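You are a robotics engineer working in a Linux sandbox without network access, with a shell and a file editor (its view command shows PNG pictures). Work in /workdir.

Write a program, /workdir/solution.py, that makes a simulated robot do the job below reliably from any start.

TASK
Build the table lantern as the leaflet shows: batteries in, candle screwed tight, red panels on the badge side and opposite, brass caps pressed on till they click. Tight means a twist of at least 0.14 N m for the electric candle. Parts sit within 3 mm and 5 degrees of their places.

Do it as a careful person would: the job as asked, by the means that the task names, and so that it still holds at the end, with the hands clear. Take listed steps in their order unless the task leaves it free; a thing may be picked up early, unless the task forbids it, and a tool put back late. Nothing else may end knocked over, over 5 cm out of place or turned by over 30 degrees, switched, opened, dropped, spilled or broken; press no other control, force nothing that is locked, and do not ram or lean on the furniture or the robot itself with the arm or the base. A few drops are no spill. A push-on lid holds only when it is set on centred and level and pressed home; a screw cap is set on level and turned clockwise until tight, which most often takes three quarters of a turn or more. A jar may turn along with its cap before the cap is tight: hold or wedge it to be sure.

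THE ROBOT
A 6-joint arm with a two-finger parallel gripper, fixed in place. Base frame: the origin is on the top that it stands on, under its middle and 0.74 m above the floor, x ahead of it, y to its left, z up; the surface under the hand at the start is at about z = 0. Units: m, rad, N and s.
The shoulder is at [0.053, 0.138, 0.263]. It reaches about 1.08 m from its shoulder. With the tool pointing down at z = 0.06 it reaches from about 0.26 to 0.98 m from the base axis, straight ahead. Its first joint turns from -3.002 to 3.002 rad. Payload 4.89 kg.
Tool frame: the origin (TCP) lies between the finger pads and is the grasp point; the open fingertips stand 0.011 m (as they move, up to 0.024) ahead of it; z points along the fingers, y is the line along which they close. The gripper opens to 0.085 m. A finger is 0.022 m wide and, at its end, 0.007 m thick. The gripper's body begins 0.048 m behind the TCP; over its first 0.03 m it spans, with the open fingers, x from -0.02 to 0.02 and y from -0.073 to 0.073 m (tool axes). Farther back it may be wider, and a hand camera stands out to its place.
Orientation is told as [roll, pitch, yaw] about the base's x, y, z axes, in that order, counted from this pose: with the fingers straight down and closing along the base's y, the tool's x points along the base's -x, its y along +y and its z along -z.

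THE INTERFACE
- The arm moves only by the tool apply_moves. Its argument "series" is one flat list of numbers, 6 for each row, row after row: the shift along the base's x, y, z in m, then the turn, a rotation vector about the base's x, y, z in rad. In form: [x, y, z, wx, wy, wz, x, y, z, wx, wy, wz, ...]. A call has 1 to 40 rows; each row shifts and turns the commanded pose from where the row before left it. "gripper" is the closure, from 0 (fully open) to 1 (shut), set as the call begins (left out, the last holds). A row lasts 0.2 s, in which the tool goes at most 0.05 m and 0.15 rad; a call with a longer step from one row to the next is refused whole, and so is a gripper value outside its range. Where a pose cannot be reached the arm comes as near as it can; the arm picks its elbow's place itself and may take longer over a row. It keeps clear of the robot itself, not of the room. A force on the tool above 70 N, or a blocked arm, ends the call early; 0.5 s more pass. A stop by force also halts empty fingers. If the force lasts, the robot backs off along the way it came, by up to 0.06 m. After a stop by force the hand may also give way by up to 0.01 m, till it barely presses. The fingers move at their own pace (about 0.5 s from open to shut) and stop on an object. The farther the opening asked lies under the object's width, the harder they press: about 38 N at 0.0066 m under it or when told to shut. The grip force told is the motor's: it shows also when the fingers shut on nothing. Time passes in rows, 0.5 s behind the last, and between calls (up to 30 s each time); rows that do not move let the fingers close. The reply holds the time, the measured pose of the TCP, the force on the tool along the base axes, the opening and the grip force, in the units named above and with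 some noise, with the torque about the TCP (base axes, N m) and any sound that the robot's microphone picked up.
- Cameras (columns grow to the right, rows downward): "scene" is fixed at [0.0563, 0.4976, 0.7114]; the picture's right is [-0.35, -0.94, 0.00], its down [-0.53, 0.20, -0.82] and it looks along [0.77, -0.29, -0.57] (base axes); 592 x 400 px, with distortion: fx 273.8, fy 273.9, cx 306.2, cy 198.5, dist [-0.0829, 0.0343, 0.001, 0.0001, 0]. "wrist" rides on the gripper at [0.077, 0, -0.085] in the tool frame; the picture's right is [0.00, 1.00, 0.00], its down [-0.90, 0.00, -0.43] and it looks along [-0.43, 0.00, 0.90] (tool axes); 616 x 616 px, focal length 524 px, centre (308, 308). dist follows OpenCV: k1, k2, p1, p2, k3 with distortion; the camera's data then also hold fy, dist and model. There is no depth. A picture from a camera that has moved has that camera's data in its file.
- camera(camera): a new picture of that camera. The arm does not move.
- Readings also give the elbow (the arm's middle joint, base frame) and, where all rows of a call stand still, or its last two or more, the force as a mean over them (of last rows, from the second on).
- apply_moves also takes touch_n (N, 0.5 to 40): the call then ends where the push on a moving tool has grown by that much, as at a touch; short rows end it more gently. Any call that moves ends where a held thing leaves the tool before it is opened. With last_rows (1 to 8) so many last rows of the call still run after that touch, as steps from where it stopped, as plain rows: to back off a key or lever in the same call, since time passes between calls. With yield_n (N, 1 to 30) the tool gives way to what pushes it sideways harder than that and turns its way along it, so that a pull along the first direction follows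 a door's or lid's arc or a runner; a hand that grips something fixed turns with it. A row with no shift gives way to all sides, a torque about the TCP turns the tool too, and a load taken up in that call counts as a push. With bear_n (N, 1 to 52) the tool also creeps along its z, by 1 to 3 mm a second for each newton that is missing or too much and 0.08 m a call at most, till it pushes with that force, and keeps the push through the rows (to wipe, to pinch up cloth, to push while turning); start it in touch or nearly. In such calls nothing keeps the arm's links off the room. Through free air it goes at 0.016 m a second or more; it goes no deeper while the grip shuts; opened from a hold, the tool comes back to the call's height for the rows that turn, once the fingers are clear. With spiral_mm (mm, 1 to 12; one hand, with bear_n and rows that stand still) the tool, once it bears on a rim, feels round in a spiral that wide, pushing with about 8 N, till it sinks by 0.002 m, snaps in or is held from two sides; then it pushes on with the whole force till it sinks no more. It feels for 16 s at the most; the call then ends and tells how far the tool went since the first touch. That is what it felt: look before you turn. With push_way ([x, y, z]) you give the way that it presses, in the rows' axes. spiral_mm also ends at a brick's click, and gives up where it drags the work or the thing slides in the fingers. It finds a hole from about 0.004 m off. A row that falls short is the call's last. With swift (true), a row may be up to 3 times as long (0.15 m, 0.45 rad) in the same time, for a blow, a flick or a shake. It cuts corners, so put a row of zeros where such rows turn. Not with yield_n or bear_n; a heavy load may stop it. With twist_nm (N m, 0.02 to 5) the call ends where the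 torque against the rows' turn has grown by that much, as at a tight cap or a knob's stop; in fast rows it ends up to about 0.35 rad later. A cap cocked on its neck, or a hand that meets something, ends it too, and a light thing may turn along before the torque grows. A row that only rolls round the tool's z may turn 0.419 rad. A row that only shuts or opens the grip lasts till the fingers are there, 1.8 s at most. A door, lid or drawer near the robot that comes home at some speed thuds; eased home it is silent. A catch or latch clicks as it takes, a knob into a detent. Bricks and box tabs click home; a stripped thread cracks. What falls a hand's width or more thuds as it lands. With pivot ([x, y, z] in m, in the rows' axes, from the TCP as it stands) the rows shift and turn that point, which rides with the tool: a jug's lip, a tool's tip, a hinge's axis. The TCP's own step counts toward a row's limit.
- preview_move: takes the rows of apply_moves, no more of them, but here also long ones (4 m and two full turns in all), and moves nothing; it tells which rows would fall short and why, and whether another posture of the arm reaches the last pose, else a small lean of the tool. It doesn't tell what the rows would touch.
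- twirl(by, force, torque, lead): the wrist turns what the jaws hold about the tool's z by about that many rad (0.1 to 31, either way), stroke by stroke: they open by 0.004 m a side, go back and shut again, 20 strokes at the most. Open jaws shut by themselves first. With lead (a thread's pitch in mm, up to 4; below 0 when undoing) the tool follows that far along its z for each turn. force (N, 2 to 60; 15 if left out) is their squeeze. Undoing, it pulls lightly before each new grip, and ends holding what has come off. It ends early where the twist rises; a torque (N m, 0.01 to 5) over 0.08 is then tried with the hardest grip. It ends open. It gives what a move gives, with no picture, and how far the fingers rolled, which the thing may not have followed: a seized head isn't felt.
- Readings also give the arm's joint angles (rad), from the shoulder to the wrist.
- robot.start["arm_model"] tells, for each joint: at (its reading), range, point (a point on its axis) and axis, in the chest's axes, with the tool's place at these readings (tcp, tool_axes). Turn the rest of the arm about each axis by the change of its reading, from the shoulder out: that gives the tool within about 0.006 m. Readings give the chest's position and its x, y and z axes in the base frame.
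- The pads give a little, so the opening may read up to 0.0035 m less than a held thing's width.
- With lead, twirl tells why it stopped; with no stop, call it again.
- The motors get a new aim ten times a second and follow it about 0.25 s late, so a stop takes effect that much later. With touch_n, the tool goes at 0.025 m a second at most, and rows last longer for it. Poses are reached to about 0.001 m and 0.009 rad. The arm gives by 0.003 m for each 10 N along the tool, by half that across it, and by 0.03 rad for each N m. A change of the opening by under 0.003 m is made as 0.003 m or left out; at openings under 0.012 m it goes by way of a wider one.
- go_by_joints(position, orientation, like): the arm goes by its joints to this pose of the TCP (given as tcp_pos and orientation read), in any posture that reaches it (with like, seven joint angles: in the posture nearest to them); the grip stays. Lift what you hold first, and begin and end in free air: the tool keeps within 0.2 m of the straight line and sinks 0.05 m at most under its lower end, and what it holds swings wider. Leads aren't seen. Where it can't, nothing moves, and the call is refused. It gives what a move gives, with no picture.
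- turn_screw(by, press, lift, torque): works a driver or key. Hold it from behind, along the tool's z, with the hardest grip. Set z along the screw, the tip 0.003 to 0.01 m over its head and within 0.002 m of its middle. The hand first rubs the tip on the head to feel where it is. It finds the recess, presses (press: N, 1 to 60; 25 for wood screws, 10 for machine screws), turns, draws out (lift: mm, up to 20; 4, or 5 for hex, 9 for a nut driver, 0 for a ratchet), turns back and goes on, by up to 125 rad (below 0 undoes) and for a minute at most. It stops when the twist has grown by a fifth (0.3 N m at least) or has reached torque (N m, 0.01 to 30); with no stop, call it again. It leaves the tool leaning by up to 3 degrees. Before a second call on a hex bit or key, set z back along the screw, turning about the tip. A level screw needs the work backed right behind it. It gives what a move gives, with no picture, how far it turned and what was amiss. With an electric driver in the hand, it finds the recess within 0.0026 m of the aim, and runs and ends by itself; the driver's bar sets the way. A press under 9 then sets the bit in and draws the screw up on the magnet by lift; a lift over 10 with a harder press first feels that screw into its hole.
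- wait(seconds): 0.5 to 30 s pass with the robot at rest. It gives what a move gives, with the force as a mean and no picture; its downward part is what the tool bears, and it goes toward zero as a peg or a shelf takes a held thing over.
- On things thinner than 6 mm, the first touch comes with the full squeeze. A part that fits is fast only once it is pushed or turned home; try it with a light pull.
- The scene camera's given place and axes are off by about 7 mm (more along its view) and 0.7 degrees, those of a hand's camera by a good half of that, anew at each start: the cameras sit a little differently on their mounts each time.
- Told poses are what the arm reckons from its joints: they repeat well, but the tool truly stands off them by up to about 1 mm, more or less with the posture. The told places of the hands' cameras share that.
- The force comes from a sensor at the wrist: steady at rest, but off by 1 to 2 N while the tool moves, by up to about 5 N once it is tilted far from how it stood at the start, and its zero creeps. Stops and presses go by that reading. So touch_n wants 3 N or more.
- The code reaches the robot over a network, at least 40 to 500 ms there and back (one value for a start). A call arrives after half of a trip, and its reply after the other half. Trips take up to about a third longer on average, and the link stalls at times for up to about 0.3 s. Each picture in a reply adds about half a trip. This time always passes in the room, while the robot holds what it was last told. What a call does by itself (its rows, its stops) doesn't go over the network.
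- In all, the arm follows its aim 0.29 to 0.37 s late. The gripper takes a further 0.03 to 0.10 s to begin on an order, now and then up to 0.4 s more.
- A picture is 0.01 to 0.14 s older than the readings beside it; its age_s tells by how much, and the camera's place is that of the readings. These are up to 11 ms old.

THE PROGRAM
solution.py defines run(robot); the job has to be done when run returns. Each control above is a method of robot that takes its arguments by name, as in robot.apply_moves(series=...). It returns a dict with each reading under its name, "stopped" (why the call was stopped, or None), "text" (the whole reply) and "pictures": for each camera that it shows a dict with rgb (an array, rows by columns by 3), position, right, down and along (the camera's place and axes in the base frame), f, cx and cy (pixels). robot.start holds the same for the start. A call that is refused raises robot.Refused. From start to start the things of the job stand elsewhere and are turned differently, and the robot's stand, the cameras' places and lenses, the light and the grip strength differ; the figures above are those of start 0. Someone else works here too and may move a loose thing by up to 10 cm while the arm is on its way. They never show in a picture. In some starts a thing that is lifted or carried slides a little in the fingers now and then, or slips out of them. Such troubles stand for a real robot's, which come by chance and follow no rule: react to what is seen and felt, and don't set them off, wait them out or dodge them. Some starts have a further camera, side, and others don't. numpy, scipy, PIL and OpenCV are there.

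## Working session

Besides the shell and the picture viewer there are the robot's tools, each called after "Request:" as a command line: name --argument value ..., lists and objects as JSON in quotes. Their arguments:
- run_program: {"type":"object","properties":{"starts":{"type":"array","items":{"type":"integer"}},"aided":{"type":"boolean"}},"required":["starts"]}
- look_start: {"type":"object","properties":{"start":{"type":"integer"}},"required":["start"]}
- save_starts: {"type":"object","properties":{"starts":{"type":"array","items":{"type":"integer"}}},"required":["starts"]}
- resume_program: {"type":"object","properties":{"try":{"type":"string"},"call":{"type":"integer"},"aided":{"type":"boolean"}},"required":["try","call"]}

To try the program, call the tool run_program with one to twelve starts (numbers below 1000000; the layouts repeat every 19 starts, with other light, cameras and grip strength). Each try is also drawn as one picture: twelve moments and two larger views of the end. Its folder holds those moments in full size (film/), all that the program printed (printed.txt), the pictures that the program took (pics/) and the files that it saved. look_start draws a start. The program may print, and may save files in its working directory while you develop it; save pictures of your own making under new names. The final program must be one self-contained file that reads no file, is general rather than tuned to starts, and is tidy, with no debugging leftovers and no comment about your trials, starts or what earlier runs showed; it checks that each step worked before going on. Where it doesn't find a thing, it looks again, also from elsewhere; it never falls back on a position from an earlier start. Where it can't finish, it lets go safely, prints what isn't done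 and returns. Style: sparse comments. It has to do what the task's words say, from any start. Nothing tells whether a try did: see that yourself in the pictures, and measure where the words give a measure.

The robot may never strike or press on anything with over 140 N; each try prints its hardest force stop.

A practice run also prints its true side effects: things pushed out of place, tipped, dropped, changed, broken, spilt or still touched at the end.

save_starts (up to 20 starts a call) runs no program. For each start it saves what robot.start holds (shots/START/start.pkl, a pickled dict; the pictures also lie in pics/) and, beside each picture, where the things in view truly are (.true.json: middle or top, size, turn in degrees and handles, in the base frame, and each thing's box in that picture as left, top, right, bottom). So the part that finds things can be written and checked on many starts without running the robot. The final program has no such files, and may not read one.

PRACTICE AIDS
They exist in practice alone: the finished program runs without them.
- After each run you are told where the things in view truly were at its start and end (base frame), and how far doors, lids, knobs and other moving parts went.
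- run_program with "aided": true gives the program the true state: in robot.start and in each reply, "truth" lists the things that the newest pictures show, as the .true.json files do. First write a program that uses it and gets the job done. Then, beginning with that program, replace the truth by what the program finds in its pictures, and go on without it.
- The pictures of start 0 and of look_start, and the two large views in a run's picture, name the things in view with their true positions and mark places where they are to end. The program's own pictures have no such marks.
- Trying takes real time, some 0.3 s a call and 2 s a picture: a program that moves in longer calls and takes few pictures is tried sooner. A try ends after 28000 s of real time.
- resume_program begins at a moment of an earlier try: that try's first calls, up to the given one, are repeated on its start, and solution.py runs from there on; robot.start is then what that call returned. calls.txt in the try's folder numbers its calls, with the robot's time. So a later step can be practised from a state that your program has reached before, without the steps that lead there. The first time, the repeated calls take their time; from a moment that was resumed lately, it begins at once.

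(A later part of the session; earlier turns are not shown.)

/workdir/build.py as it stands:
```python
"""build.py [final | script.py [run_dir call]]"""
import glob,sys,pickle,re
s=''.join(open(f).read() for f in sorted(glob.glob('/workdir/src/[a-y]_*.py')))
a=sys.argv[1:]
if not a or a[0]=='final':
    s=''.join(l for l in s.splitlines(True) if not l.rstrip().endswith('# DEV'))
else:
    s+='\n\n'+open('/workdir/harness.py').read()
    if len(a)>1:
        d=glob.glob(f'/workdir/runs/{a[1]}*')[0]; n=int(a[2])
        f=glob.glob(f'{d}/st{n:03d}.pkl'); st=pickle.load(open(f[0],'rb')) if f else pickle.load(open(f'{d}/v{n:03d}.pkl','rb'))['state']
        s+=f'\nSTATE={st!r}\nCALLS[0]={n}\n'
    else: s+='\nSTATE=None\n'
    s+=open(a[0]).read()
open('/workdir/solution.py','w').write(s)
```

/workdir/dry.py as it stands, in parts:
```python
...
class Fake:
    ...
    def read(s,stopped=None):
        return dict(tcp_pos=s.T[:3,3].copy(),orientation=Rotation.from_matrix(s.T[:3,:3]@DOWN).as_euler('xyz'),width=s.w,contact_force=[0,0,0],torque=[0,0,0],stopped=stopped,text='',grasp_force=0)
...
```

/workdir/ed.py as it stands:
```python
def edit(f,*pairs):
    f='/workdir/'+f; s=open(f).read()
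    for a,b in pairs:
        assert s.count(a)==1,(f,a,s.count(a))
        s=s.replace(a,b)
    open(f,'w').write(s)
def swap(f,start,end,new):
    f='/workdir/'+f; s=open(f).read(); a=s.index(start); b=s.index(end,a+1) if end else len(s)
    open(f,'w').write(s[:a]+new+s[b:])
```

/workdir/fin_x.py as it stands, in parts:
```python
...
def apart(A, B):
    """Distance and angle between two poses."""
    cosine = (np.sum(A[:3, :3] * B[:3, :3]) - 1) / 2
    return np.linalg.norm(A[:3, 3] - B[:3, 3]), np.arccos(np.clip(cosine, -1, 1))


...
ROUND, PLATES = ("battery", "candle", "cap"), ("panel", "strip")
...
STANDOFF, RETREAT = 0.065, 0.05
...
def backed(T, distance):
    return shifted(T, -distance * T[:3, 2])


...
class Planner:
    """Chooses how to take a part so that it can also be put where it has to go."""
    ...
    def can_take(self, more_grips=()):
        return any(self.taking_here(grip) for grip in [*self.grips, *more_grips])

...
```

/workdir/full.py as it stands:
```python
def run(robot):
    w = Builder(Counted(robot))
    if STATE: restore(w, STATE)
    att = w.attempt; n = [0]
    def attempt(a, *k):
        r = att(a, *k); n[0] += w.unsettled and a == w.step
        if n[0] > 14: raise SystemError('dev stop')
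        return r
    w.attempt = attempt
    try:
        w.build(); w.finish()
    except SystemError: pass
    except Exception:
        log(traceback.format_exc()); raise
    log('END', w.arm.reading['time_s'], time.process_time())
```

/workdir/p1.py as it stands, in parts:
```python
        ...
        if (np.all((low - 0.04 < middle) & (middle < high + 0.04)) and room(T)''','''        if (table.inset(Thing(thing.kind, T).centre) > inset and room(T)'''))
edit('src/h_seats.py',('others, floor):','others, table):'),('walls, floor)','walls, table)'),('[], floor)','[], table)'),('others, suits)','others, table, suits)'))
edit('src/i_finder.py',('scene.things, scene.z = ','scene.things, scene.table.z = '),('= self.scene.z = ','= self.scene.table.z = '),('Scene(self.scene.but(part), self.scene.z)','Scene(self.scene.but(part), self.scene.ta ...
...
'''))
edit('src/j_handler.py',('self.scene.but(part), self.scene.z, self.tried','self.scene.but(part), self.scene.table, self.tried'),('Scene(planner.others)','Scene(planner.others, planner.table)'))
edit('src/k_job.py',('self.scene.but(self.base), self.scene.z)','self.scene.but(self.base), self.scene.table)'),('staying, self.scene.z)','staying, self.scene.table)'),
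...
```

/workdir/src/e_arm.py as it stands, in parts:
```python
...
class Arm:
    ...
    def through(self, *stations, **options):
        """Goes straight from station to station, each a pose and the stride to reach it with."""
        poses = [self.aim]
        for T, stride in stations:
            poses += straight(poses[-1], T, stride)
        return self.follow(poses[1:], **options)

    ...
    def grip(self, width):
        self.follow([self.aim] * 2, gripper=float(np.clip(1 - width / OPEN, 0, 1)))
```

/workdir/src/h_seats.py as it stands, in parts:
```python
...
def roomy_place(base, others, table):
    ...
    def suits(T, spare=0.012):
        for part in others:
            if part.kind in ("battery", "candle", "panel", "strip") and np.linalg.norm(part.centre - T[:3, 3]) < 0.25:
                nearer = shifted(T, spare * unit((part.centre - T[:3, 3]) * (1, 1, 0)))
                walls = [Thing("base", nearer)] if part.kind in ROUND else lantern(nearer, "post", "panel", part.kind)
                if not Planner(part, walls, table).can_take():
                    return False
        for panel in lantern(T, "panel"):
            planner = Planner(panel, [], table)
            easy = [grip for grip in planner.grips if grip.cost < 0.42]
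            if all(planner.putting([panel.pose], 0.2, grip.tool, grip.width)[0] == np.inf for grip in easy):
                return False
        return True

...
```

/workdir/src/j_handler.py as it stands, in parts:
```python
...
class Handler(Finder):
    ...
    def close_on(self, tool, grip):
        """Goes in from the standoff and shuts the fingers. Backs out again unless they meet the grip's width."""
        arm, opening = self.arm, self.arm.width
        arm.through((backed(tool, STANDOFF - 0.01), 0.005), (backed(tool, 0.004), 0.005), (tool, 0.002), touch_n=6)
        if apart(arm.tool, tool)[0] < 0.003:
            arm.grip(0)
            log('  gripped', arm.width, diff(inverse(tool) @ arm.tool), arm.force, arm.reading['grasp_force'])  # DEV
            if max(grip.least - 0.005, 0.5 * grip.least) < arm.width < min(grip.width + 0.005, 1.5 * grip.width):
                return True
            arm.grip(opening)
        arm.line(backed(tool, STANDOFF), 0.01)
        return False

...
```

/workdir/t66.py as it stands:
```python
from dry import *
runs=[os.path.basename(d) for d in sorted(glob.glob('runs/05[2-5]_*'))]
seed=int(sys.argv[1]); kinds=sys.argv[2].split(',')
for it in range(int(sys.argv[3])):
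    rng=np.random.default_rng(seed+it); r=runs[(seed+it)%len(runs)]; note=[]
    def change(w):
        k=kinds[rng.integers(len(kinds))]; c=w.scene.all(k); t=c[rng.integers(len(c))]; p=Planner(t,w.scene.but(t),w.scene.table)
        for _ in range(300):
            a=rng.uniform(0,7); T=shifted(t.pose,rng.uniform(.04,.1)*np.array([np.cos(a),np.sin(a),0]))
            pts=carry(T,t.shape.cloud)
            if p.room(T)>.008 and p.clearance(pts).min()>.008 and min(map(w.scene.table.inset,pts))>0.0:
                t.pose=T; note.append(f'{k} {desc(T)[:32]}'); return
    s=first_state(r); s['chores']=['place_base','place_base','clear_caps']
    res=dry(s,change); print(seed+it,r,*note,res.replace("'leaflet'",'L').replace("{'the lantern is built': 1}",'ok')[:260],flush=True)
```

```bash
cd /workdir && cat src/g_grips.py; nproc
```

```text
# ---------------------------------------------------------------- choosing grips

ROUND, PLATES = ("battery", "candle", "cap"), ("panel", "strip")
WIDTHS = {"battery": 14, "candle": 48, "cap": 18, "post": 18, "panel": 5, "strip": 5, "frame": 14, "base": 39, "leaflet": 3}
STANDOFF, RETREAT = 0.065, 0.05


class Grip:
    """The tool's pose in a part's frame, with the fingertips so many mm past a point of the part.

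    With a skew the fingers meet a plate at that angle, and it settles between them as it is lifted.
    """

    def __init__(self, point, frame, tilt, width, depth, cost, skew=0.0):
        self.least, self.width, self.cost = width * MM, (width + 2 * depth * abs(np.tan(skew))) * MM, cost
        self.skew = skew  # DEV
        self.tool, self.settled = (
            pose(np.array(point) * MM, rot(frame) @ rot(EX * a) @ rot(EY * tilt) @ DOWN) @ pose((depth * MM - fingertip(w)) * EZ)
            for a, w in ((skew, self.width), (0, self.least)))


def both_ways(*values):
    return [s * v for v in values for s in (1, -1)]


def low_depth(tilt, radius):
    """How far slanted fingertips can go past the axis of a lying part before they meet the table."""
    return (radius - 1.3 - 11 * abs(np.cos(tilt))) / abs(np.sin(tilt))


def grips(thing):
    kind, width, none = thing.kind, WIDTHS[thing.kind], np.zeros(3)
    tilts, slants = [0] + both_ways(0.2, 0.4, 0.6, 0.85), both_ways(0.8, 1.0, 1.2, 1.4, PI / 2, 1.9, 2.3)
    quarters = np.arange(4)[:, None] * PI / 2 * EZ
    if kind == "battery" and thing.upright:
        found = [Grip(41 * EZ, none, t, width, 12 - 8 * abs(t), abs(t)) for t in tilts]
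    elif kind == "battery":
        found = [Grip(40 * EZ, none, t, width, low_depth(t, 7), abs(t - 0.9) / 2) for t in slants[2:]]
    elif kind == "candle" and thing.upright:
        found = [Grip(52 * EZ, none, t, width, 16, abs(t)) for t in tilts]
    elif kind == "candle":
        found = [Grip(44 * EZ, none, t, width, depth, abs(t - 0.7) / 3 + (14 - depth) / 20)
                 for t in both_ways(0.6) + slants for depth in (14, 4)]
    elif kind == "cap" and thing.upright:
        found = [Grip((2 + 11 * abs(np.sin(t))) * EZ, none, t, width, 0, abs(t)) for t in tilts]
    elif kind == "cap":
        found = [Grip(np.interp(abs(t), (0.8, 1.0, 1.6, 1.9), (6.5, 9, 11.5, 6)) * EZ, none, t, width, low_depth(t, 9),
                      abs(abs(t) - 1.15) + 0.6 * (t < 0)) for t in slants]
        found += [Grip(11 * abs(t) * EZ, none, t, width, low_depth(t, 9), abs(t) - 0.3 * np.sign(t)) for t in both_ways(1.2, PI / 2)]
    elif kind == "post":
        found = [Grip(150 * EZ, q, t, width, 19, abs(t)) for q in quarters for t in tilts if thing.upright]
    elif kind == "base":
        found = [Grip(45 * EZ, k * PI / 4 * EZ, t, width, 7 - 10 * abs(t), abs(t)) for k in range(8) for t in tilts[:5]]
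    elif kind == "leaflet":
        found = [Grip((aside, 149, 264), rotvec(rot(-EX * PI / 6) @ rot(q)), t, width, 22, 3 * t * t + abs(aside) / 100)
                 for q in quarters[::2] for t in tilts for aside in [0] + both_ways(60, 120)]
    else:
        height, *depths = {"panel": (102, 21, 10), "strip": (30, 13, 8), "frame": (45, 18, 14)}[kind]
        found = [Grip((aside, 0, height), q, t, width, depth, abs(t) + abs(aside) / 40 + shallow / 4)
                 for q in quarters[::2] for t in tilts for aside in (0, -18, 18) for shallow, depth in enumerate(depths)]
    if kind in PLATES and thing.astray:
        size = np.ptp(thing.shape.bounds, axis=0) / MM
        found += edge_grips(size / 2 * EZ, np.eye(3), *size)
    return sorted(found, key=lambda grip: grip.cost)


def edge_grips(centre, axes, length, thickness, height):
    """Grips on the faces of a plate that lies in the x-z plane of these axes, from any of its edges."""
    found = []
    for k, half in itertools.product(range(4), (0, PI)):
        frame = axes @ rot(EY * k * PI / 2) @ rot(EZ * half)
        along, out = (height, length) if k % 2 else (length, height)
        for aside in [0] + both_ways(20, 38) if along > 100 else [0]:
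            edge, cost = centre + frame @ (aside, 0, out / 2), 1 + abs(aside) / 200
            found += [Grip(edge - 9 * frame[:, 2], rotvec(frame), t, thickness, 7, cost + abs(t) / 4)
                      for t in [0] + both_ways(0.4, 0.8, 1.05)]
            found += [Grip(edge - depth / np.cos(skew) * frame[:, 2], rotvec(frame), 0, thickness, depth,
                           cost + 2 * abs(skew) + 2 / depth, skew) for skew in both_ways(0.25, 0.5, 0.7) for depth in (7, 4)]
    return found


def rough_grips(thing):
    """Grips that won't do for seating a part but are good enough to put it down elsewhere."""
    kind, slants, found = thing.kind, both_ways(0.8, 1.0, 1.2, PI / 2, 1.9, 2.1, 2.3), []
    if kind == "cap" and not thing.upright:
        found = [Grip(9 * EZ, EX * yaw, t, 8.9 + 12.2 * abs(np.sin(yaw)) + 8.9 * np.cos(yaw), low_depth(t, 9), 2 + abs(np.cos(t)))
                 for yaw in [PI / 2] + both_ways(1.15, 0.75, 0.35) for t in slants]
    elif kind == "post" and thing.astray:
        for z, roll, t in itertools.product((36, 60, 85, 110, 135, 158), np.arange(16) * PI / 8, slants):
            width = 18 * (abs(np.cos(roll)) + abs(np.sin(roll)))
            found.append(Grip(z * EZ, roll * EZ, t, width, low_depth(t, 9), width / 9 + abs(z - 105) / 100))
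    elif kind == "strip" and thing.astray:
        for aside, roll, t in itertools.product([0] + both_ways(20, 42), [0] + both_ways(0.25, 0.5), slants):
            width, rise = 37 * np.cos(roll) + 5 * abs(np.sin(roll)), 18.5 * abs(np.sin(roll))
            found += [Grip((aside, 0, 18.5), EX * (a + roll), t + PI / 2, width, low_depth(t, max(rise + 1, 2.6)),
                           1.5 + abs(aside) / 100 + abs(np.cos(t)) + 3 * abs(roll)) for a in both_ways(PI / 2)]
    elif kind == "frame" and thing.astray:
        found = edge_grips(6 * EZ, rot(EX * PI / 2), 146, 12, 146)
        found += [Grip((aside, 60 * a, 6), q * EZ, t + PI / 2, 26, low_depth(t, 6), 1 + abs(np.cos(t)) / 2)
                  for aside in (0, -25, 25) for a in (-1, 1) for q in (0, PI) for t in slants]
    return sorted(found, key=lambda grip: grip.cost)


def likes(kind, T):
    """The poses in which a part looks and fits as in this one."""
    if kind in ROUND and abs(T[2, 2]) < 0.5:
        across = unit(np.cross(T[:3, 2], EZ))
        T = pose(T[:3, 3], np.c_[np.cross(across, T[:3, 2]), across, T[:3, 2]])
        return [T @ turned(EZ, half + roll) for half in (0, PI) for roll in ((0, -0.3, 0.3) if kind == "candle" else (0,))]
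    count = 24 if kind in ROUND else 1 if kind == "post" else 2
    return [T @ turned(EZ, 2 * PI * k / count) for k in range(count)]


def backed(T, distance):
    return shifted(T, -distance * T[:3, 2])


def awkwardness(space, T, *others):
    """Grows as the room between T and the other poses gets tight or the arm nears the ends of its reach."""
    gap = space.gap(T)
    for other in others:
        gap = min(gap, space.gap(T, other)) if gap > 0.0008 else gap
    if gap <= 0.0008:
        return np.inf
    q = joints_for(T)
    return 100 * max(0.006 - gap, 0) + np.maximum(0.25 - np.minimum(q - JOINT_LOW, JOINT_HIGH - q), 0).sum()


class Move:
    """A way to take a part: the grip, the part's pose as gripped, the opening to come with and any place to put it down."""

    def __init__(self, cost, grip, start, opening):
        self.cost, self.grip, self.start, self.opening = cost, grip, start, opening
        self.tool, self.end = start @ grip.tool, None


class Stroke:
    """A way to move a part with the fingertips: touch it along a direction, bear on it and follow these poses."""

    def __init__(self, opening, direction, poses):
        self.opening, self.direction, self.poses, self.tool = opening, direction, poses, poses[0]
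        self.approach = [shifted(self.tool, up * EZ - 0.02 * direction) for up in (0.04, 0)]


class Planner:
    """Chooses how to take a part so that it can also be put where it has to go."""

    def __init__(self, part, others, table, tried=()):
        self.part, self.others, self.table, self.floor, self.tried = part, others, table, table.z, tried
        self.grips, self.rough = grips(part), rough_grips(part)
        self.taking_here = functools.cache(functools.partial(self.taking, part.pose))

    def around(self):
        return np.concatenate([carry(t.pose, t.shape.cloud) for t in self.others])

    def room(self, T):
        """The gap between the part at T and the other things."""
        return self.part.shape.distance(carry(inverse(T), self.around)).min()

    def wariness(self, tool):
        """A cost on tool poses that were tried in vain more than once."""
        return max(sum(near(tool, T, 0.01, 0.3) for T in self.tried) - 1, 0)

    def taking(self, T, grip):
        """The move that takes the part at T with this grip, or None."""
        kind, best = self.part.kind, Move(np.inf, grip, T, OPEN)
        if kind not in ROUND and (T @ grip.tool)[2, 2] > min((T @ grip.settled)[2, 2] + 1e-6, -0.2):
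            return None
        for spare in (0.016, 0.009):
            space = Space(self.others + [Thing(kind, T)], self.floor, grip.width + spare)
            for P in likes(kind, T) if kind in ROUND else [T]:
                tool = P @ grip.tool
                cost = grip.cost + awkwardness(space, tool, backed(tool, STANDOFF)) + abs(tool[2, 1]) + self.wariness(tool)
                if cost < best.cost and joints_for(shifted(tool, 0.032 * Thing(kind, P).way_up)) is not None:
                    best = Move(cost, grip, P, space.width)
                if best.cost < grip.cost + 0.06:
                    return best
        return best if best.cost < np.inf else None

    def can_take(self, more_grips=()):
        return any(self.taking_here(grip) for grip in [*self.grips, *more_grips])

    def putting(self, goals, rise, grip_tool, width, slack=0.0):
        """The cost of lowering the part by so much onto the best goal, that goal's index and the part's pose."""
        space, best = Space(self.others, self.floor, width + 0.008, slack=slack), (np.inf, None, None)
        for k, goal in enumerate(goals):
            short_of_click = 0.003 * EZ * (self.part.kind == "cap" and goal[2, 2] > 0.9)
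            for P in likes(self.part.kind, goal):
                tool = shifted(P, short_of_click) @ grip_tool
                cost = awkwardness(space, tool, shifted(tool, rise * EZ), backed(tool, RETREAT)) + self.wariness(tool)
                if cost < best[0]:
                    best = (cost, k, P)
                if cost < 0.01:
                    return best
        return best

    def move(self, T, goals, rise, known=None, more_grips=()):
        """The best move from T to any of the goals, or None."""
        best, least, known = None, np.inf, {} if known is None else known
        taking = self.taking_here if T is self.part.pose else functools.partial(self.taking, T)
        for grip in [*self.grips, *more_grips]:
            move = taking(grip) if grip.cost + known.get(grip, 0) < least else None
            if move and move.cost < least:
                if grip not in known:
                    known[grip] = self.putting(goals, rise, grip.settled, grip.width)[0]
                if move.cost + known[grip] < least:
                    least = move.cost + known[grip]
                    best = Move(least, grip, move.start, move.opening)
        return best

    def clearance(self, points):
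        return np.min([t.shape.distance(carry(inverse(t.pose), points)) for t in self.others], axis=0)

    def roominess(self, spots):
        low, high = (self.clearance(spots + height * EZ) for height in (0.01, 0.2))
        return 2 * np.minimum(low, 0.07) + np.minimum(high, 0.18) - 0.3 * np.abs(np.hypot(*spots[:, :2].T) - 0.68)

    def free_spots(self):
        """Roomy spots on the table, the best first."""
        spots, chosen = self.table.spots(0.08), []
        spots = spots[self.clearance(spots + 0.01 * EZ) > self.part.shape.radius + 0.012]
        for spot in spots[np.argsort(-self.roominess(spots))]:
            if all(np.linalg.norm(spot - other) > 0.09 for other in chosen):
                chosen.append(spot)
        return chosen[:5]

    def walls(self, kinds=RACKS):
        """Frames at the foot of the racks' sides, with y pointing outward, the nearest first."""
        found = []
        for rack, k in itertools.product((t for t in self.others if t.kind in kinds), range(4)):
            along, out = np.roll(rack.shape.bounds[1][:2], k)
            found += [rack.pose @ turned(EZ, k * PI / 2) @ pose((aside, out, 0)) for aside in {0, *both_ways(max(along - 0.03, 0))}]
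        return sorted(found, key=lambda wall: np.linalg.norm(carry(wall, 0.06 * EY) - self.part.centre))

    def stands(self, rest):
        """For each free place, the part's poses if it rested there in this way. Panels need a rack's slot."""
        part = self.part
        centred = shifted(rest, -carry(rest, np.mean(part.shape.bounds, axis=0)) * (1, 1, 0))
        loose = Planner(part, [t for t in self.others if t.kind not in RACKS], self.table)
        slots = [t.pose for rack in self.others if rack.kind in RACKS for t in rack_load(rack.kind, rack.pose) if t.kind in PLATES]
        return ([[T] for T in slots if part.kind in PLATES and loose.room(T) > 0.015]
                + [[level(*spot, yaw) @ centred for yaw in np.arange(12) * PI / 6] for spot in self.free_spots() if part.kind != "panel"])

    def resting_places(self):
        return [T for rest in RESTS[self.part.kind] for poses in self.stands(rest) for T in poses]

    def move_aside(self, T):
        """The best move to this place, or None, also if the part was put there twice in vain."""
        if sum(near(T, P, 0.005, 4) for P in self.tried) > 1:
            return None
        move = self.move(self.part.pose, [T], 0.03, more_grips=self.rough)
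        if move:
            move.end = T
        return move

    def detour(self, goals, rise, coming=()):
        """A move to a place from which the part can go to a goal once the coming things stand, or None.

        A fallen flat-sided part may have to be turned upright in several stages.
        """
        part = self.part
        if not (part.kind in ROUND or part.astray) or not self.can_take(self.rough):
            return None
        rests = RESTS[part.kind]
        if part.kind in ROUND:
            rests = [min(rests, key=lambda T: abs(T[2, 2] - part.pose[2, 2]))]
        for stage, (_, alike) in enumerate(itertools.groupby(rests, lambda T: round(T[2, 2]))):
            resting, alike, known, places = copy.copy(part), list(alike), {}, []
            resting.pose = alike[0]
            later = Planner(resting, [*self.others, *coming], self.table)
            for poses in [poses for rest in alike for poses in later.stands(rest)]:
                onward = [later.move(T, goals, rise, known, later.rough if stage else ()) for T in poses]
                for second in sorted(filter(None, onward), key=lambda move: move.cost):
                    first = self.move_aside(second.start)
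                    if first:
                        return first
                    places.append(second.start)
            goals, rise = (goals if stage else []) + places[:24], 0.03
        return None

    def shelving(self, goals, rise):
        """A move that leaves a plate flat on the post rack with its top edge jutting out, or None.

        A panel, held by its faces, is leant on the rack and tips onto it.
        """
        part, known, size = self.part, {}, np.ptp(self.part.shape.bounds, axis=0)
        if part.kind not in PLATES or not part.astray or not self.can_take(self.rough):
            return None
        for k, wall in itertools.product((2, 1, 3), self.walls(["post rack"])):
            centred = turned(EY, k * PI / 2) @ pose(-size / 2 * EZ)
            flat = wall @ pose((0, -0.006, 0.0285), rot(EX * PI / 2)) @ centred
            leaning = wall @ pose((0, 0.01, 0.001), rot(EX * 0.25)) @ pose(size[0 if k % 2 else 2] / 2 * EZ) @ centred
            end = flat if part.kind == "strip" else leaning
            move = min(self.room(flat), self.room(end)) > -0.001 and self.move_aside(end)
            if move and self.move(flat, goals, rise, known):
                return move
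        return None

    def as_it_lies(self, spots):
        """The part's poses on these spots if it were laid down without being righted."""
        part = self.part
        lying = shifted(part.pose, -np.r_[part.centre[:2], carry(part.pose, part.shape.cloud)[:, 2].min()])
        return [level(*spot, yaw) @ lying for spot in spots for yaw in np.arange(12) * PI / 6]

    def removal(self):
        """A move that lays a fallen part in a roomier place, or None."""
        if not self.part.astray or not self.can_take(self.rough):
            return None
        here = self.roominess(np.r_[self.part.centre[:2], self.floor][None])
        spots = [spot for spot in self.free_spots() if self.roominess(spot[None]) > here + 0.02]
        return next(filter(None, map(self.move_aside, self.as_it_lies(spots))), None)

    def handier(self, goals, rise):
        return self.detour(goals, rise) or self.shelving(goals, rise) or self.removal()

    def first_move(self, goals, rise):
        return self.move(self.part.pose, goals, rise) or self.handier(goals, rise)

    def best_stroke(self, strokes):
        space = Space(self.others, self.floor, strokes[0].opening)
        free = (s for s in sorted(strokes, key=lambda s: self.wariness(s.tool))
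                if space.gap(s.tool) > 0.003 and space.gap(s.poses[-1]) > 0.003)
        return next((s for s in free if space.gap(*s.approach, *s.poses, shifted(s.poses[-1], 0.04 * EZ)) > 0.003), None)

    def rake(self, spot, turn=0.0, wanted=lambda spot, turn: True):
        """The stroke that drags the part by its top to this spot and turns it by so much, if it is wanted there."""
        part = self.part
        start = level(*part.centre, heading(part.pose[:3, 0]))
        end = level(*spot[:2], part.centre[2], heading(part.pose[:3, 0]) + turn)
        need = min(self.room(part.pose) - 0.002, 0.003)
        if any(self.room(T @ inverse(start) @ part.pose) < need for T in straight(start, end, 0.012)) or not wanted(spot, turn):
            return None
        all_round = np.arange(12) * PI / 6
        spread = {"panel": all_round, "strip": both_ways(PI / 2)}.get(part.kind, ())
        for opening, yaws in ((0.05, spread), (0.0, all_round if abs(turn) < 0.25 else ())):
            hands = [pose(np.ptp(part.shape.bounds, axis=0).min() / 2 * EZ, rot(EZ * yaw) @ rot(EY * tilt) @ DOWN)
                     @ pose((-0.011 * np.sign(tilt), 0, -fingertip(opening))) for tilt in [0] + both_ways(0.3, 0.6) for yaw in yaws]
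            stroke = hands and self.best_stroke([Stroke(opening, -EZ, [start @ hand, end @ hand]) for hand in hands])
            if stroke:
                return stroke
        return None

    def swing_up(self, wall, length):
        """The stroke that pushes a flat panel against a wall and swings it up until it leans there, or None."""
        tips = [carry(wall, rot(EX * a) @ (0, length, 0.0014) + (0.005 * np.sin(a) + 0.011) * EY)
                for a in np.linspace(0, PI / 2 + 0.1, 15)]
        hands = [pose(fingertip(0) * EZ, wall[:3, :3] @ rot(EZ * yaw) @ DOWN) for yaw in both_ways(PI / 2)]
        return self.best_stroke([Stroke(0.0, -wall[:3, 1], [shifted(hand, tip) for tip in tips]) for hand in hands])

    def walling(self):
        """The stroke that brings a flat panel to the foot of a wall, or stands it up once it is there, or None."""
        part = self.part
        for wall in self.walls():
            turn, spot = heading(wall[:3, 0]) - heading(part.pose[:3, 0]), carry(wall, 0.062 * EY)
            swing = self.swing_up(wall, (0.112 if abs(wrap(turn, PI)) < PI / 4 else 0.107) - 0.004)
            there = np.linalg.norm(spot - part.centre) < 0.011 and abs(wrap(turn, PI / 2)) < 0.25
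            stroke = swing and (swing if there else self.rake(spot, wrap(turn, PI / 2)))
            if stroke and self.table.inset(spot) > 0.04:
                return stroke
        return None

    def handy(self, spot, turn):
        """Whether a strip could be taken if it lay flat on this spot, turned by so much."""
        axes = rot(EZ * (heading(self.part.pose[:3, 0]) + turn))
        tools = [backed(pose(spot + 0.007 * EZ, axes @ rot(EZ * half) @ rot(EY * tilt) @ DOWN), fingertip(0.04))
                 for tilt in [0] + both_ways(0.37) for half in (0, PI)]
        return any(Space(self.others, self.floor, 0.053).gap(T, backed(T, STANDOFF)) > 0.006 for T in tools)

    def stroke(self):
        """A stroke that brings a fallen part nearer to being taken, or None."""
        part = self.part
        flat = abs(part.pose[2, 1]) > 0.99 and part.centre[2] < self.floor + 0.008
        here = np.r_[part.centre[:2], self.floor]
        spots = np.r_[[here], self.table.spots(min(self.table.inset(here), 0.08))]
        merit = self.roominess(spots) - 0.2 * np.linalg.norm(spots - here, axis=1)
        strokes = (self.rake(spots[k]) for k in np.argsort(-merit) if merit[k] > merit[0] + 0.01)
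        if part.kind == "panel" and flat:
            strokes = itertools.chain([self.walling()], strokes)
        elif part.kind == "strip" and not (flat and self.handy(here, 0)):
            ends = itertools.product(spots[np.argsort(-merit)[:300]], [0] + both_ways(0.4, 0.8, 1.2) * bool(flat))
            strokes = itertools.chain((self.rake(*end, self.handy) for end in ends), strokes)
        return next(filter(None, strokes), None)

    def slide(self, T, only=None, margin=0.005):
        """The best move that slides the part over the table to this pose, or None."""
        best, least, way = None, np.inf, [self.part.pose] + straight(self.part.pose, T, 0.008)[::-1]
        for grip in only or self.grips:
            space, ends = Space(self.others, self.floor, grip.width + 0.024), (self.part.pose @ grip.tool, T @ grip.tool)
            stations = [backed(ends[0], STANDOFF), *ends, backed(ends[1], STANDOFF)]
            if grip.cost < least and space.gap(*stations) > 0.004:
                cost = grip.cost + self.wariness(ends[0]) + 3 * max(-0.3 - joints_for(stations[0])[1], 0)
                if cost < least and all(self.gap_to_part(P, grip, space.width) > margin for P in way):
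                    best, least = Move(cost, grip, self.part.pose, space.width), cost
        return best

    def sliding_grips(self):
        return [grip for grip in self.grips if self.slide(self.part.pose, [grip])]

    def slides(self, steps, suits):
        """The suitable poses, the nearest first, that the part can slide to by these shifts and turns in its own frame."""
        part = self.part
        inset, need = min(self.table.inset(part.centre) - 0.01, 0.09), min(self.room(part.pose) - 0.001, 0.008)
        for x, y, yaw in sorted(steps, key=lambda s: np.linalg.norm(np.multiply(s, (1, 1, 0.5 * part.shape.radius)))):
            T = part.pose @ level(x, y, 0, yaw)
            if (self.table.inset(Thing(part.kind, T).centre) > inset and self.room(T) > need and suits(T)
                    and all(self.room(S) > need for S in straight(part.pose, T, 0.012))):
                yield T

    def gap_to_part(self, T, grip, opening):
        """How near all but the fingers come to the part at T, in this grip and as the arm swings round to it."""
        part, tool = Thing(self.part.kind, T), T @ grip.tool
        postures = joints_for(tool), joints_for(backed(tool, STANDOFF))
        bodies = [None if q is None else body_balls(q, opening, NO_LOAD) for q in postures]
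        if any(body is None for body in bodies):
            return -1.0
        balls = np.concatenate(bodies)
        balls = balls[np.linalg.norm(balls[:, :3] - tool[:3, 3], axis=1) > 0.05]
        gaps = part.shape.distance(carry(inverse(T), balls[:, :3])) - balls[:, 3]
        return min(gaps.min(), shoulder_gap(part, min(q[0] for q in postures)))

    def leaflet_aside(self, leaflet, solve):
        """The nearest place at which the leaflet is easy to take again and solve(planner) finds a way, or None."""
        part, rest = self.part, [t for t in self.others if t is not leaflet]
        without, mover = Planner(part, rest, self.table), Planner(leaflet, rest + [part], self.table)
        mover.grips = mover.sliding_grips()
        moves = [solve(without)]
        if not moves[0]:
            return None
        moves += itertools.islice(filter(None, map(without.taking_here, without.grips + without.rough)), 12)
        bodies = np.array([body_balls(joints_for(move.tool), moves[0].opening, NO_LOAD) for move in moves])

        def makes_way(T):
            gaps = leaflet.shape.distance(carry(inverse(T), bodies[..., :3].reshape(-1, 3))) - bodies[..., 3].ravel()
            return gaps.reshape(len(moves), -1).min(1).max() > 0.015

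        steps = itertools.product(np.arange(-15, 16) * 0.03, np.arange(-12, 7) * 0.02, np.arange(-4, 5) * 0.12)
        for T in itertools.islice(mover.slides(steps, makes_way), 60):
            moved = Thing("leaflet", T)
            if (mover.slide(T) and len(Planner(moved, rest, self.table).sliding_grips()) > 7
                    and solve(Planner(part, rest + [moved], self.table))):
                return T
        return None
2
```

```bash
cd /workdir && pkill -f t66.py; cp -r src src_bak_058; python3 - <<'E'
from ed import edit
edit('src/j_handler.py',
("""        arm.through((backed(tool, STANDOFF - 0.01), 0.005), (backed(tool, 0.004), 0.005), (tool, 0.002), touch_n=6)
        if apart(arm.tool, tool)[0] < 0.003:
""","""        stopped = arm.through((backed(tool, STANDOFF - 0.01), 0.005), (backed(tool, 0.004), 0.005), (tool, 0.002), touch_n=6)
        if not stopped or apart(arm.tool, tool)[0] < 0.003:
"""))
edit('src/h_seats.py',
("""                if not Planner(part, walls, table).can_take():
                    return False
""","""                taker = Planner(part, walls, table)
                if not any(taker.taking_here(grip) for grip in taker.grips if part.kind in ROUND or grip.cost < 0.7):
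                    return False
"""))
E
cat alldry.sh; cat t67.py; grep -n "roomy_place" src/*.py
```

```text
#!/bin/bash
cd /workdir
python3 dry.py 025_start38 025_start39 025_start40 025_start43 025_start45 025_start46 026_start47 026_start48 026_start50 026_start51 026_start52 026_start53 026_start56 030_start63 030_start66 030_start68 030_start73 030_start74 030_start76 > o1.txt 2>&1 &
python3 dry.py 034_start120 034_start121 034_start122 034_start123 034_start124 034_start125 043_start126 043_start127 043_start128 043_start129 043_start130 043_start131 044_start132 044_start133 044_start134 044_start135 044_start136 045_start137 045_start139 045_start142 > o2.txt 2>&1
wait; cat o1.txt o2.txt | sed "s/'leaflet'/L/g; s/{'the lantern is built': 1}/ok/" | cut -c1-200
from dry import *
s=first_state('055_start191'); w=Dry(Fake(np.array(s['aim']))); restore(w,s)
w.base.pose=level(.6892,-.3874,.0204,np.radians(89.9))
for t in w.scene.things:
    if np.linalg.norm(t.centre-w.base.centre)<.25: print(t.kind,desc(t.pose))
print(desc(roomy_place(w.base,w.scene.but(w.base),w.scene.table)))
others=w.scene.but(w.base); T=w.base.pose
for part in others:
    if part.kind in PLATES and np.linalg.norm(part.centre-T[:3,3])<.25:
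        for sp in (0,.005,.012):
            n=shifted(T,sp*unit((part.centre-T[:3,3])*(1,1,0))); p=Planner(part,lantern(n,'post','panel',part.kind),w.scene.table)
            print(part.kind,desc(part.pose),sp,[round(g.cost,2) for g in p.grips if p.taking_here(g)][:12])
def ch(w): w.base.pose=T
s['chores']=['place_base','place_base','clear_caps']
print(dry(s,ch)[:100])
for a in LOGS[-14:]:
    if a[0][0]!=' ': print(*a)
src/h_seats.py:39:def roomy_place(base, others, table):
src/k_job.py:40:        T = roomy_place(self.base, self.scene.but(self.base), self.scene.table)
```

```bash
cd /workdir && head -30 dry.py; python3 build.py full.py; timeout 300 python3 t67.py 2>&1 | tail -30
```

```text
"""dry.py [-v] run... : plan the whole job offline from a run's first full state"""
from wk import *
import wk,dev,traceback,warnings; warnings.simplefilter("ignore")
LOGS=[]
import os
def _log(*a):
    LOGS.append(a)
    if os.environ.get("V") and a[0][0]!=" ": print(round(time.process_time()),*a,file=sys.stderr,flush=True)
dev.log=_log
dev.diff=diff; dev.save=lambda w:0
class Fake:
    class Refused(Exception): pass
    def __init__(s,T): s.T=T; s.w=.085; s.start=s.read(); s.next=0; s.q=[]
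    def read(s,stopped=None):
        return dict(tcp_pos=s.T[:3,3].copy(),orientation=Rotation.from_matrix(s.T[:3,:3]@DOWN).as_euler('xyz'),width=s.w,contact_force=[0,0,0],torque=[0,0,0],stopped=stopped,text='',grasp_force=0)
    def apply_moves(s,series,gripper=None,**k):
        for r in np.reshape(series,(-1,6)): s.T=pose(s.T[:3,3]+r[:3],rot(r[3:])@s.T[:3,:3]); q=joints_for(s.T); s.q+=[q]*(q is not None)
        if gripper is not None: s.w=max((1-gripper)*OPEN,s.next); s.next=0
        return s.read()
class Dry(Builder):
    def snap(s):
        if s.held: s.held.pose=s.arm.tool@s.hold
        class V:
            def without_load(s): return s
        return V()
    def restock(s,k): raise SystemExit('restock '+k)
    def see_leaflet(s,*a): pass
    def confirm(s,*a): pass
    def see_hold(s,*a): pass
    def see_lantern(s,v): return s.base.pose
cap (794.6,-235.9,29.4) yaw -39.0 tilt 90.0
cap (535.4,-336.5,29.4) yaw 38.2 tilt 90.0
(704.2,-387.4,20.4) yaw 89.9 tilt 0.0
panel (629.4,-609.6,24.4) yaw -180.0 tilt 2.2 0 [0.0, 0.0, 0.2, 0.2, 0.2, 0.2, 0.25, 0.25, 0.4, 0.4, 0.45, 0.45]
panel (629.4,-609.6,24.4) yaw -180.0 tilt 2.2 0.005 [0.0, 0.0, 0.2, 0.2, 0.2, 0.2, 0.25, 0.25, 0.4, 0.4, 0.45, 0.45]
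panel (629.4,-609.6,24.4) yaw -180.0 tilt 2.2 0.012 [0.0, 0.0, 0.2, 0.2, 0.2, 0.2, 0.25, 0.25, 0.4, 0.4, 0.45, 0.45]
panel (629.4,-554.2,24.5) yaw -180.0 tilt 2.4 0 [0.0, 0.0, 0.2, 0.2, 0.2, 0.2, 0.25, 0.25, 0.4, 0.4, 0.4, 0.4]
panel (629.4,-554.2,24.5) yaw -180.0 tilt 2.4 0.005 [0.0, 0.0, 0.2, 0.2, 0.2, 0.2, 0.25, 0.25, 0.4, 0.4, 0.4, 0.4]
panel (629.4,-554.2,24.5) yaw -180.0 tilt 2.4 0.012 [0.0, 0.0, 0.2, 0.2, 0.2, 0.2, 0.25, 0.25, 0.4, 0.4, 0.4, 0.4]
panel (629.4,-499.0,24.9) yaw 179.9 tilt 3.0 0 [0.85, 0.85, 1.05, 1.05, 1.1, 1.1, 1.1, 1.1, 1.3, 1.3, 1.3, 1.3]
panel (629.4,-499.0,24.9) yaw 179.9 tilt 3.0 0.005 [0.85, 0.85, 1.05, 1.05, 1.1, 1.1, 1.1, 1.1, 1.3, 1.3, 1.3, 1.3]
panel (629.4,-499.0,24.9) yaw 179.9 tilt 3.0 0.012 [1.05, 1.05, 1.1, 1.1, 1.3, 1.3, 1.3, 1.3, 1.55, 1.55]
strip (794.1,-609.5,25.2) yaw 180.0 tilt 1.7 0 [0.2, 0.2, 0.4, 0.4, 0.45, 0.45, 0.6, 0.6, 0.65, 0.65, 0.65, 0.65]
strip (794.1,-609.5,25.2) yaw 180.0 tilt 1.7 0.005 [0.2, 0.2, 0.4, 0.4, 0.45, 0.45, 0.6, 0.6, 0.65, 0.65, 0.65, 0.65]
strip (794.1,-609.5,25.2) yaw 180.0 tilt 1.7 0.012 [0.2, 0.2, 0.4, 0.4, 0.45, 0.45, 0.6, 0.6, 0.65, 0.65, 0.65, 0.65]
strip (794.2,-553.4,25.1) yaw 180.0 tilt 0.0 0 [0.2, 0.2, 0.45, 0.45, 0.45, 0.45, 0.65, 0.65, 0.65, 0.65, 0.7, 0.7]
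strip (794.2,-553.4,25.1) yaw 180.0 tilt 0.0 0.005 [0.2, 0.2, 0.45, 0.45, 0.45, 0.45, 0.65, 0.65, 0.65, 0.65, 0.7, 0.7]
strip (794.2,-553.4,25.1) yaw 180.0 tilt 0.0 0.012 [0.2, 0.2, 0.45, 0.45, 0.45, 0.45, 0.65, 0.65, 0.65, 0.65, 0.7, 0.7]
strip (794.1,-498.0,25.0) yaw 179.9 tilt 0.8 0 [0.0, 0.0, 0.25, 0.25, 0.45, 0.45, 0.65, 0.65, 0.7, 0.7, 0.9, 0.9]
strip (794.1,-498.0,25.0) yaw 179.9 tilt 0.8 0.005 [0.0, 0.0, 0.25, 0.25, 0.45, 0.45, 0.65, 0.65, 0.7, 0.7, 0.9, 0.9]
strip (794.1,-498.0,25.0) yaw 179.9 tilt 0.8 0.012 [0.0, 0.0, 0.25, 0.25, 0.45, 0.45, 0.7, 0.7]
22s down 2 slide ['base', 'leaflet', 'leaflet'] q [-1.7 -0.1] {'the lantern is built': 1}
TAKE cap (652.8,-158.9,29.4) yaw 146.8 tilt 90.0 1.0499526835381878 [-0.4722  0.6261  1.9861  2.782   1.5889  0.1054]
PUT 17 [-0.338   1.0109  1.4782  3.7627  2.5225 -2.8971]
PRESS cap 0 4.163336342344337e-14
TAKE cap (794.6,-235.9,29.4) yaw -39.0 tilt 90.0 0.9559379472060541 [-0.4631  0.8763  1.5252  2.7235  1.6404 -2.9359]
DOWN (664.8,101.0,29.4) yaw 60.0 tilt 90.0
TAKE cap (664.8,101.0,29.4) yaw 60.0 tilt 90.0 0.6142560531021348 [0.1417 0.844  1.4414 1.908  2.0099 2.3212]
PUT 16 [-1.0015  0.9053  0.9882  1.5737  0.6055  1.1878]
PRESS cap 0 1.3877787807814457e-14
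```

```bash
cd /workdir && timeout 575 ./alldry.sh
```

```text
025_start38 25s down 1 slide [L, L] q [-1.2 -0.6] ok
025_start39 21s down 1 slide [L, L] q [-1.6 -0.1] ok
025_start40 22s down 1 slide [L, L] q [-1.6 -0.3] ok
025_start43 23s down 1 slide [L, L] q [-1.6 -0.3] ok
025_start45 29s down 1 slide [L, L] q [-1.7 -0.3] ok
025_start46 26s down 2 slide [L, L] q [-1.6 -0.2] ok
026_start47 47s down 4 slide [L, L, L, L] q [-1.6 -0.4] ok
026_start48 18s down 2 slide [] q [-1.2 -0.1] ok
026_start50 13s down 1 slide ['base'] q [-1.2 -0.1] ok
026_start51 11s down 0 slide [] q [-1.2 -0.4] ok
026_start52 21s down 2 slide [L, L] q [-1.6 -0.3] ok
026_start53 21s down 0 slide [L, L] q [-1.6 -0.5] ok
026_start56 52s down 4 slide [L, L, L] q [-1.6 -1. ] ok
030_start63 40s down 3 slide [L, L, L] q [-1.6 -0.5] ok
030_start66 30s down 2 slide [L, L] q [-1.5 -0.9] ok
030_start68 19s down 0 slide [L, L] q [-1.6 -0.4] ok
030_start73 21s down 1 slide [L, L] q [-1.6 -0.2] ok
030_start74 27s down 2 slide [L, L] q [-1.8 -0.6] ok
Traceback (most recent call last):
  File "/workdir/dry.py", line 63, in <module>
    print(r,dry(first_state(r)),flush=True)
            ~~~^^^^^^^^^^^^^^^^
  File "/workdir/dry.py", line 49, in dry
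    LOGS.clear(); w=Dry(Fake(np.array(s['aim']))); restore(w,s); t=time.time(); w.arm.robot.w=0
                                      ~^^^^^^^
TypeError: 'NoneType' object is not subscriptable
034_start120 37s down 2 slide [L, L, L] q [-1.7 -0.5] ok
034_start121 14s down 0 slide [L, L] q [-1.7 -0.3] {'restock cap': 1}
034_start122 28s down 3 slide [L, L] q [-1.7 -0.2] ok
034_start123 40s down 2 slide [L, L] q [-1.5 -0.1] ok
034_start124 22s down 2 slide [L, L] q [-1.8 -0.2] ok
034_start125 17s down 0 slide [L, L] q [-1.7 -0.4] ok
043_start126 14s down 0 slide ['base'] q [-1.2 -0.1] ok
043_start127 12s down 0 slide [] q [-1.3 -0.4] ok
043_start128 22s down 2 slide [L, L] q [-1.6 -0.3] ok
043_start129 19s down 0 slide [L, L] q [-1.7 -0.5] ok
043_start130 14s down 1 slide [] q [-1.1 -0.2] ok
043_start131 28s down 2 slide [L, L] q [-1.7 -0.8] ok
044_start132 44s down 3 slide [L, L, L] q [-1.7 -0.7] ok
044_start133 40s down 1 slide [L] q [-1.2 -0.6] ok
044_start134 19s down 1 slide [L, L] q [-1.7 -0.1] ok
044_start135 21s down 1 slide [L, L] q [-1.7 -0.3] ok
044_start136 23s down 2 slide [L, L] q [-1.7 -0.1] ok
045_start137 39s down 3 slide [L, L, L] q [-1.7 -0.5] ok
045_start139 35s down 2 slide [L, L, L] q [-1.7 -0.4] ok
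045_start142 30s down 2 slide [L, L] q [-1.4 -0.1] ok
```

```bash
cd /workdir && python3 build.py final && grep -n -E "log\(|DEV|pickle|open\(|truth" solution.py | head; python3 -m pyflakes solution.py 2>&1 | head; python3 -c "import ast;ast.parse(open('solution.py').read())"; wc -l solution.py; cp solution.py fin_059.py
```

```text
390:    gx, gy = gradients(cv2.GaussianBlur(np.log(image + np.float32(15)), (0, 0), blur))
429:        return np.log(cv2.GaussianBlur(self.smooth, (0, 0), 0.8) + 6)
python3.13: No module named pyflakes
2729 solution.py
```

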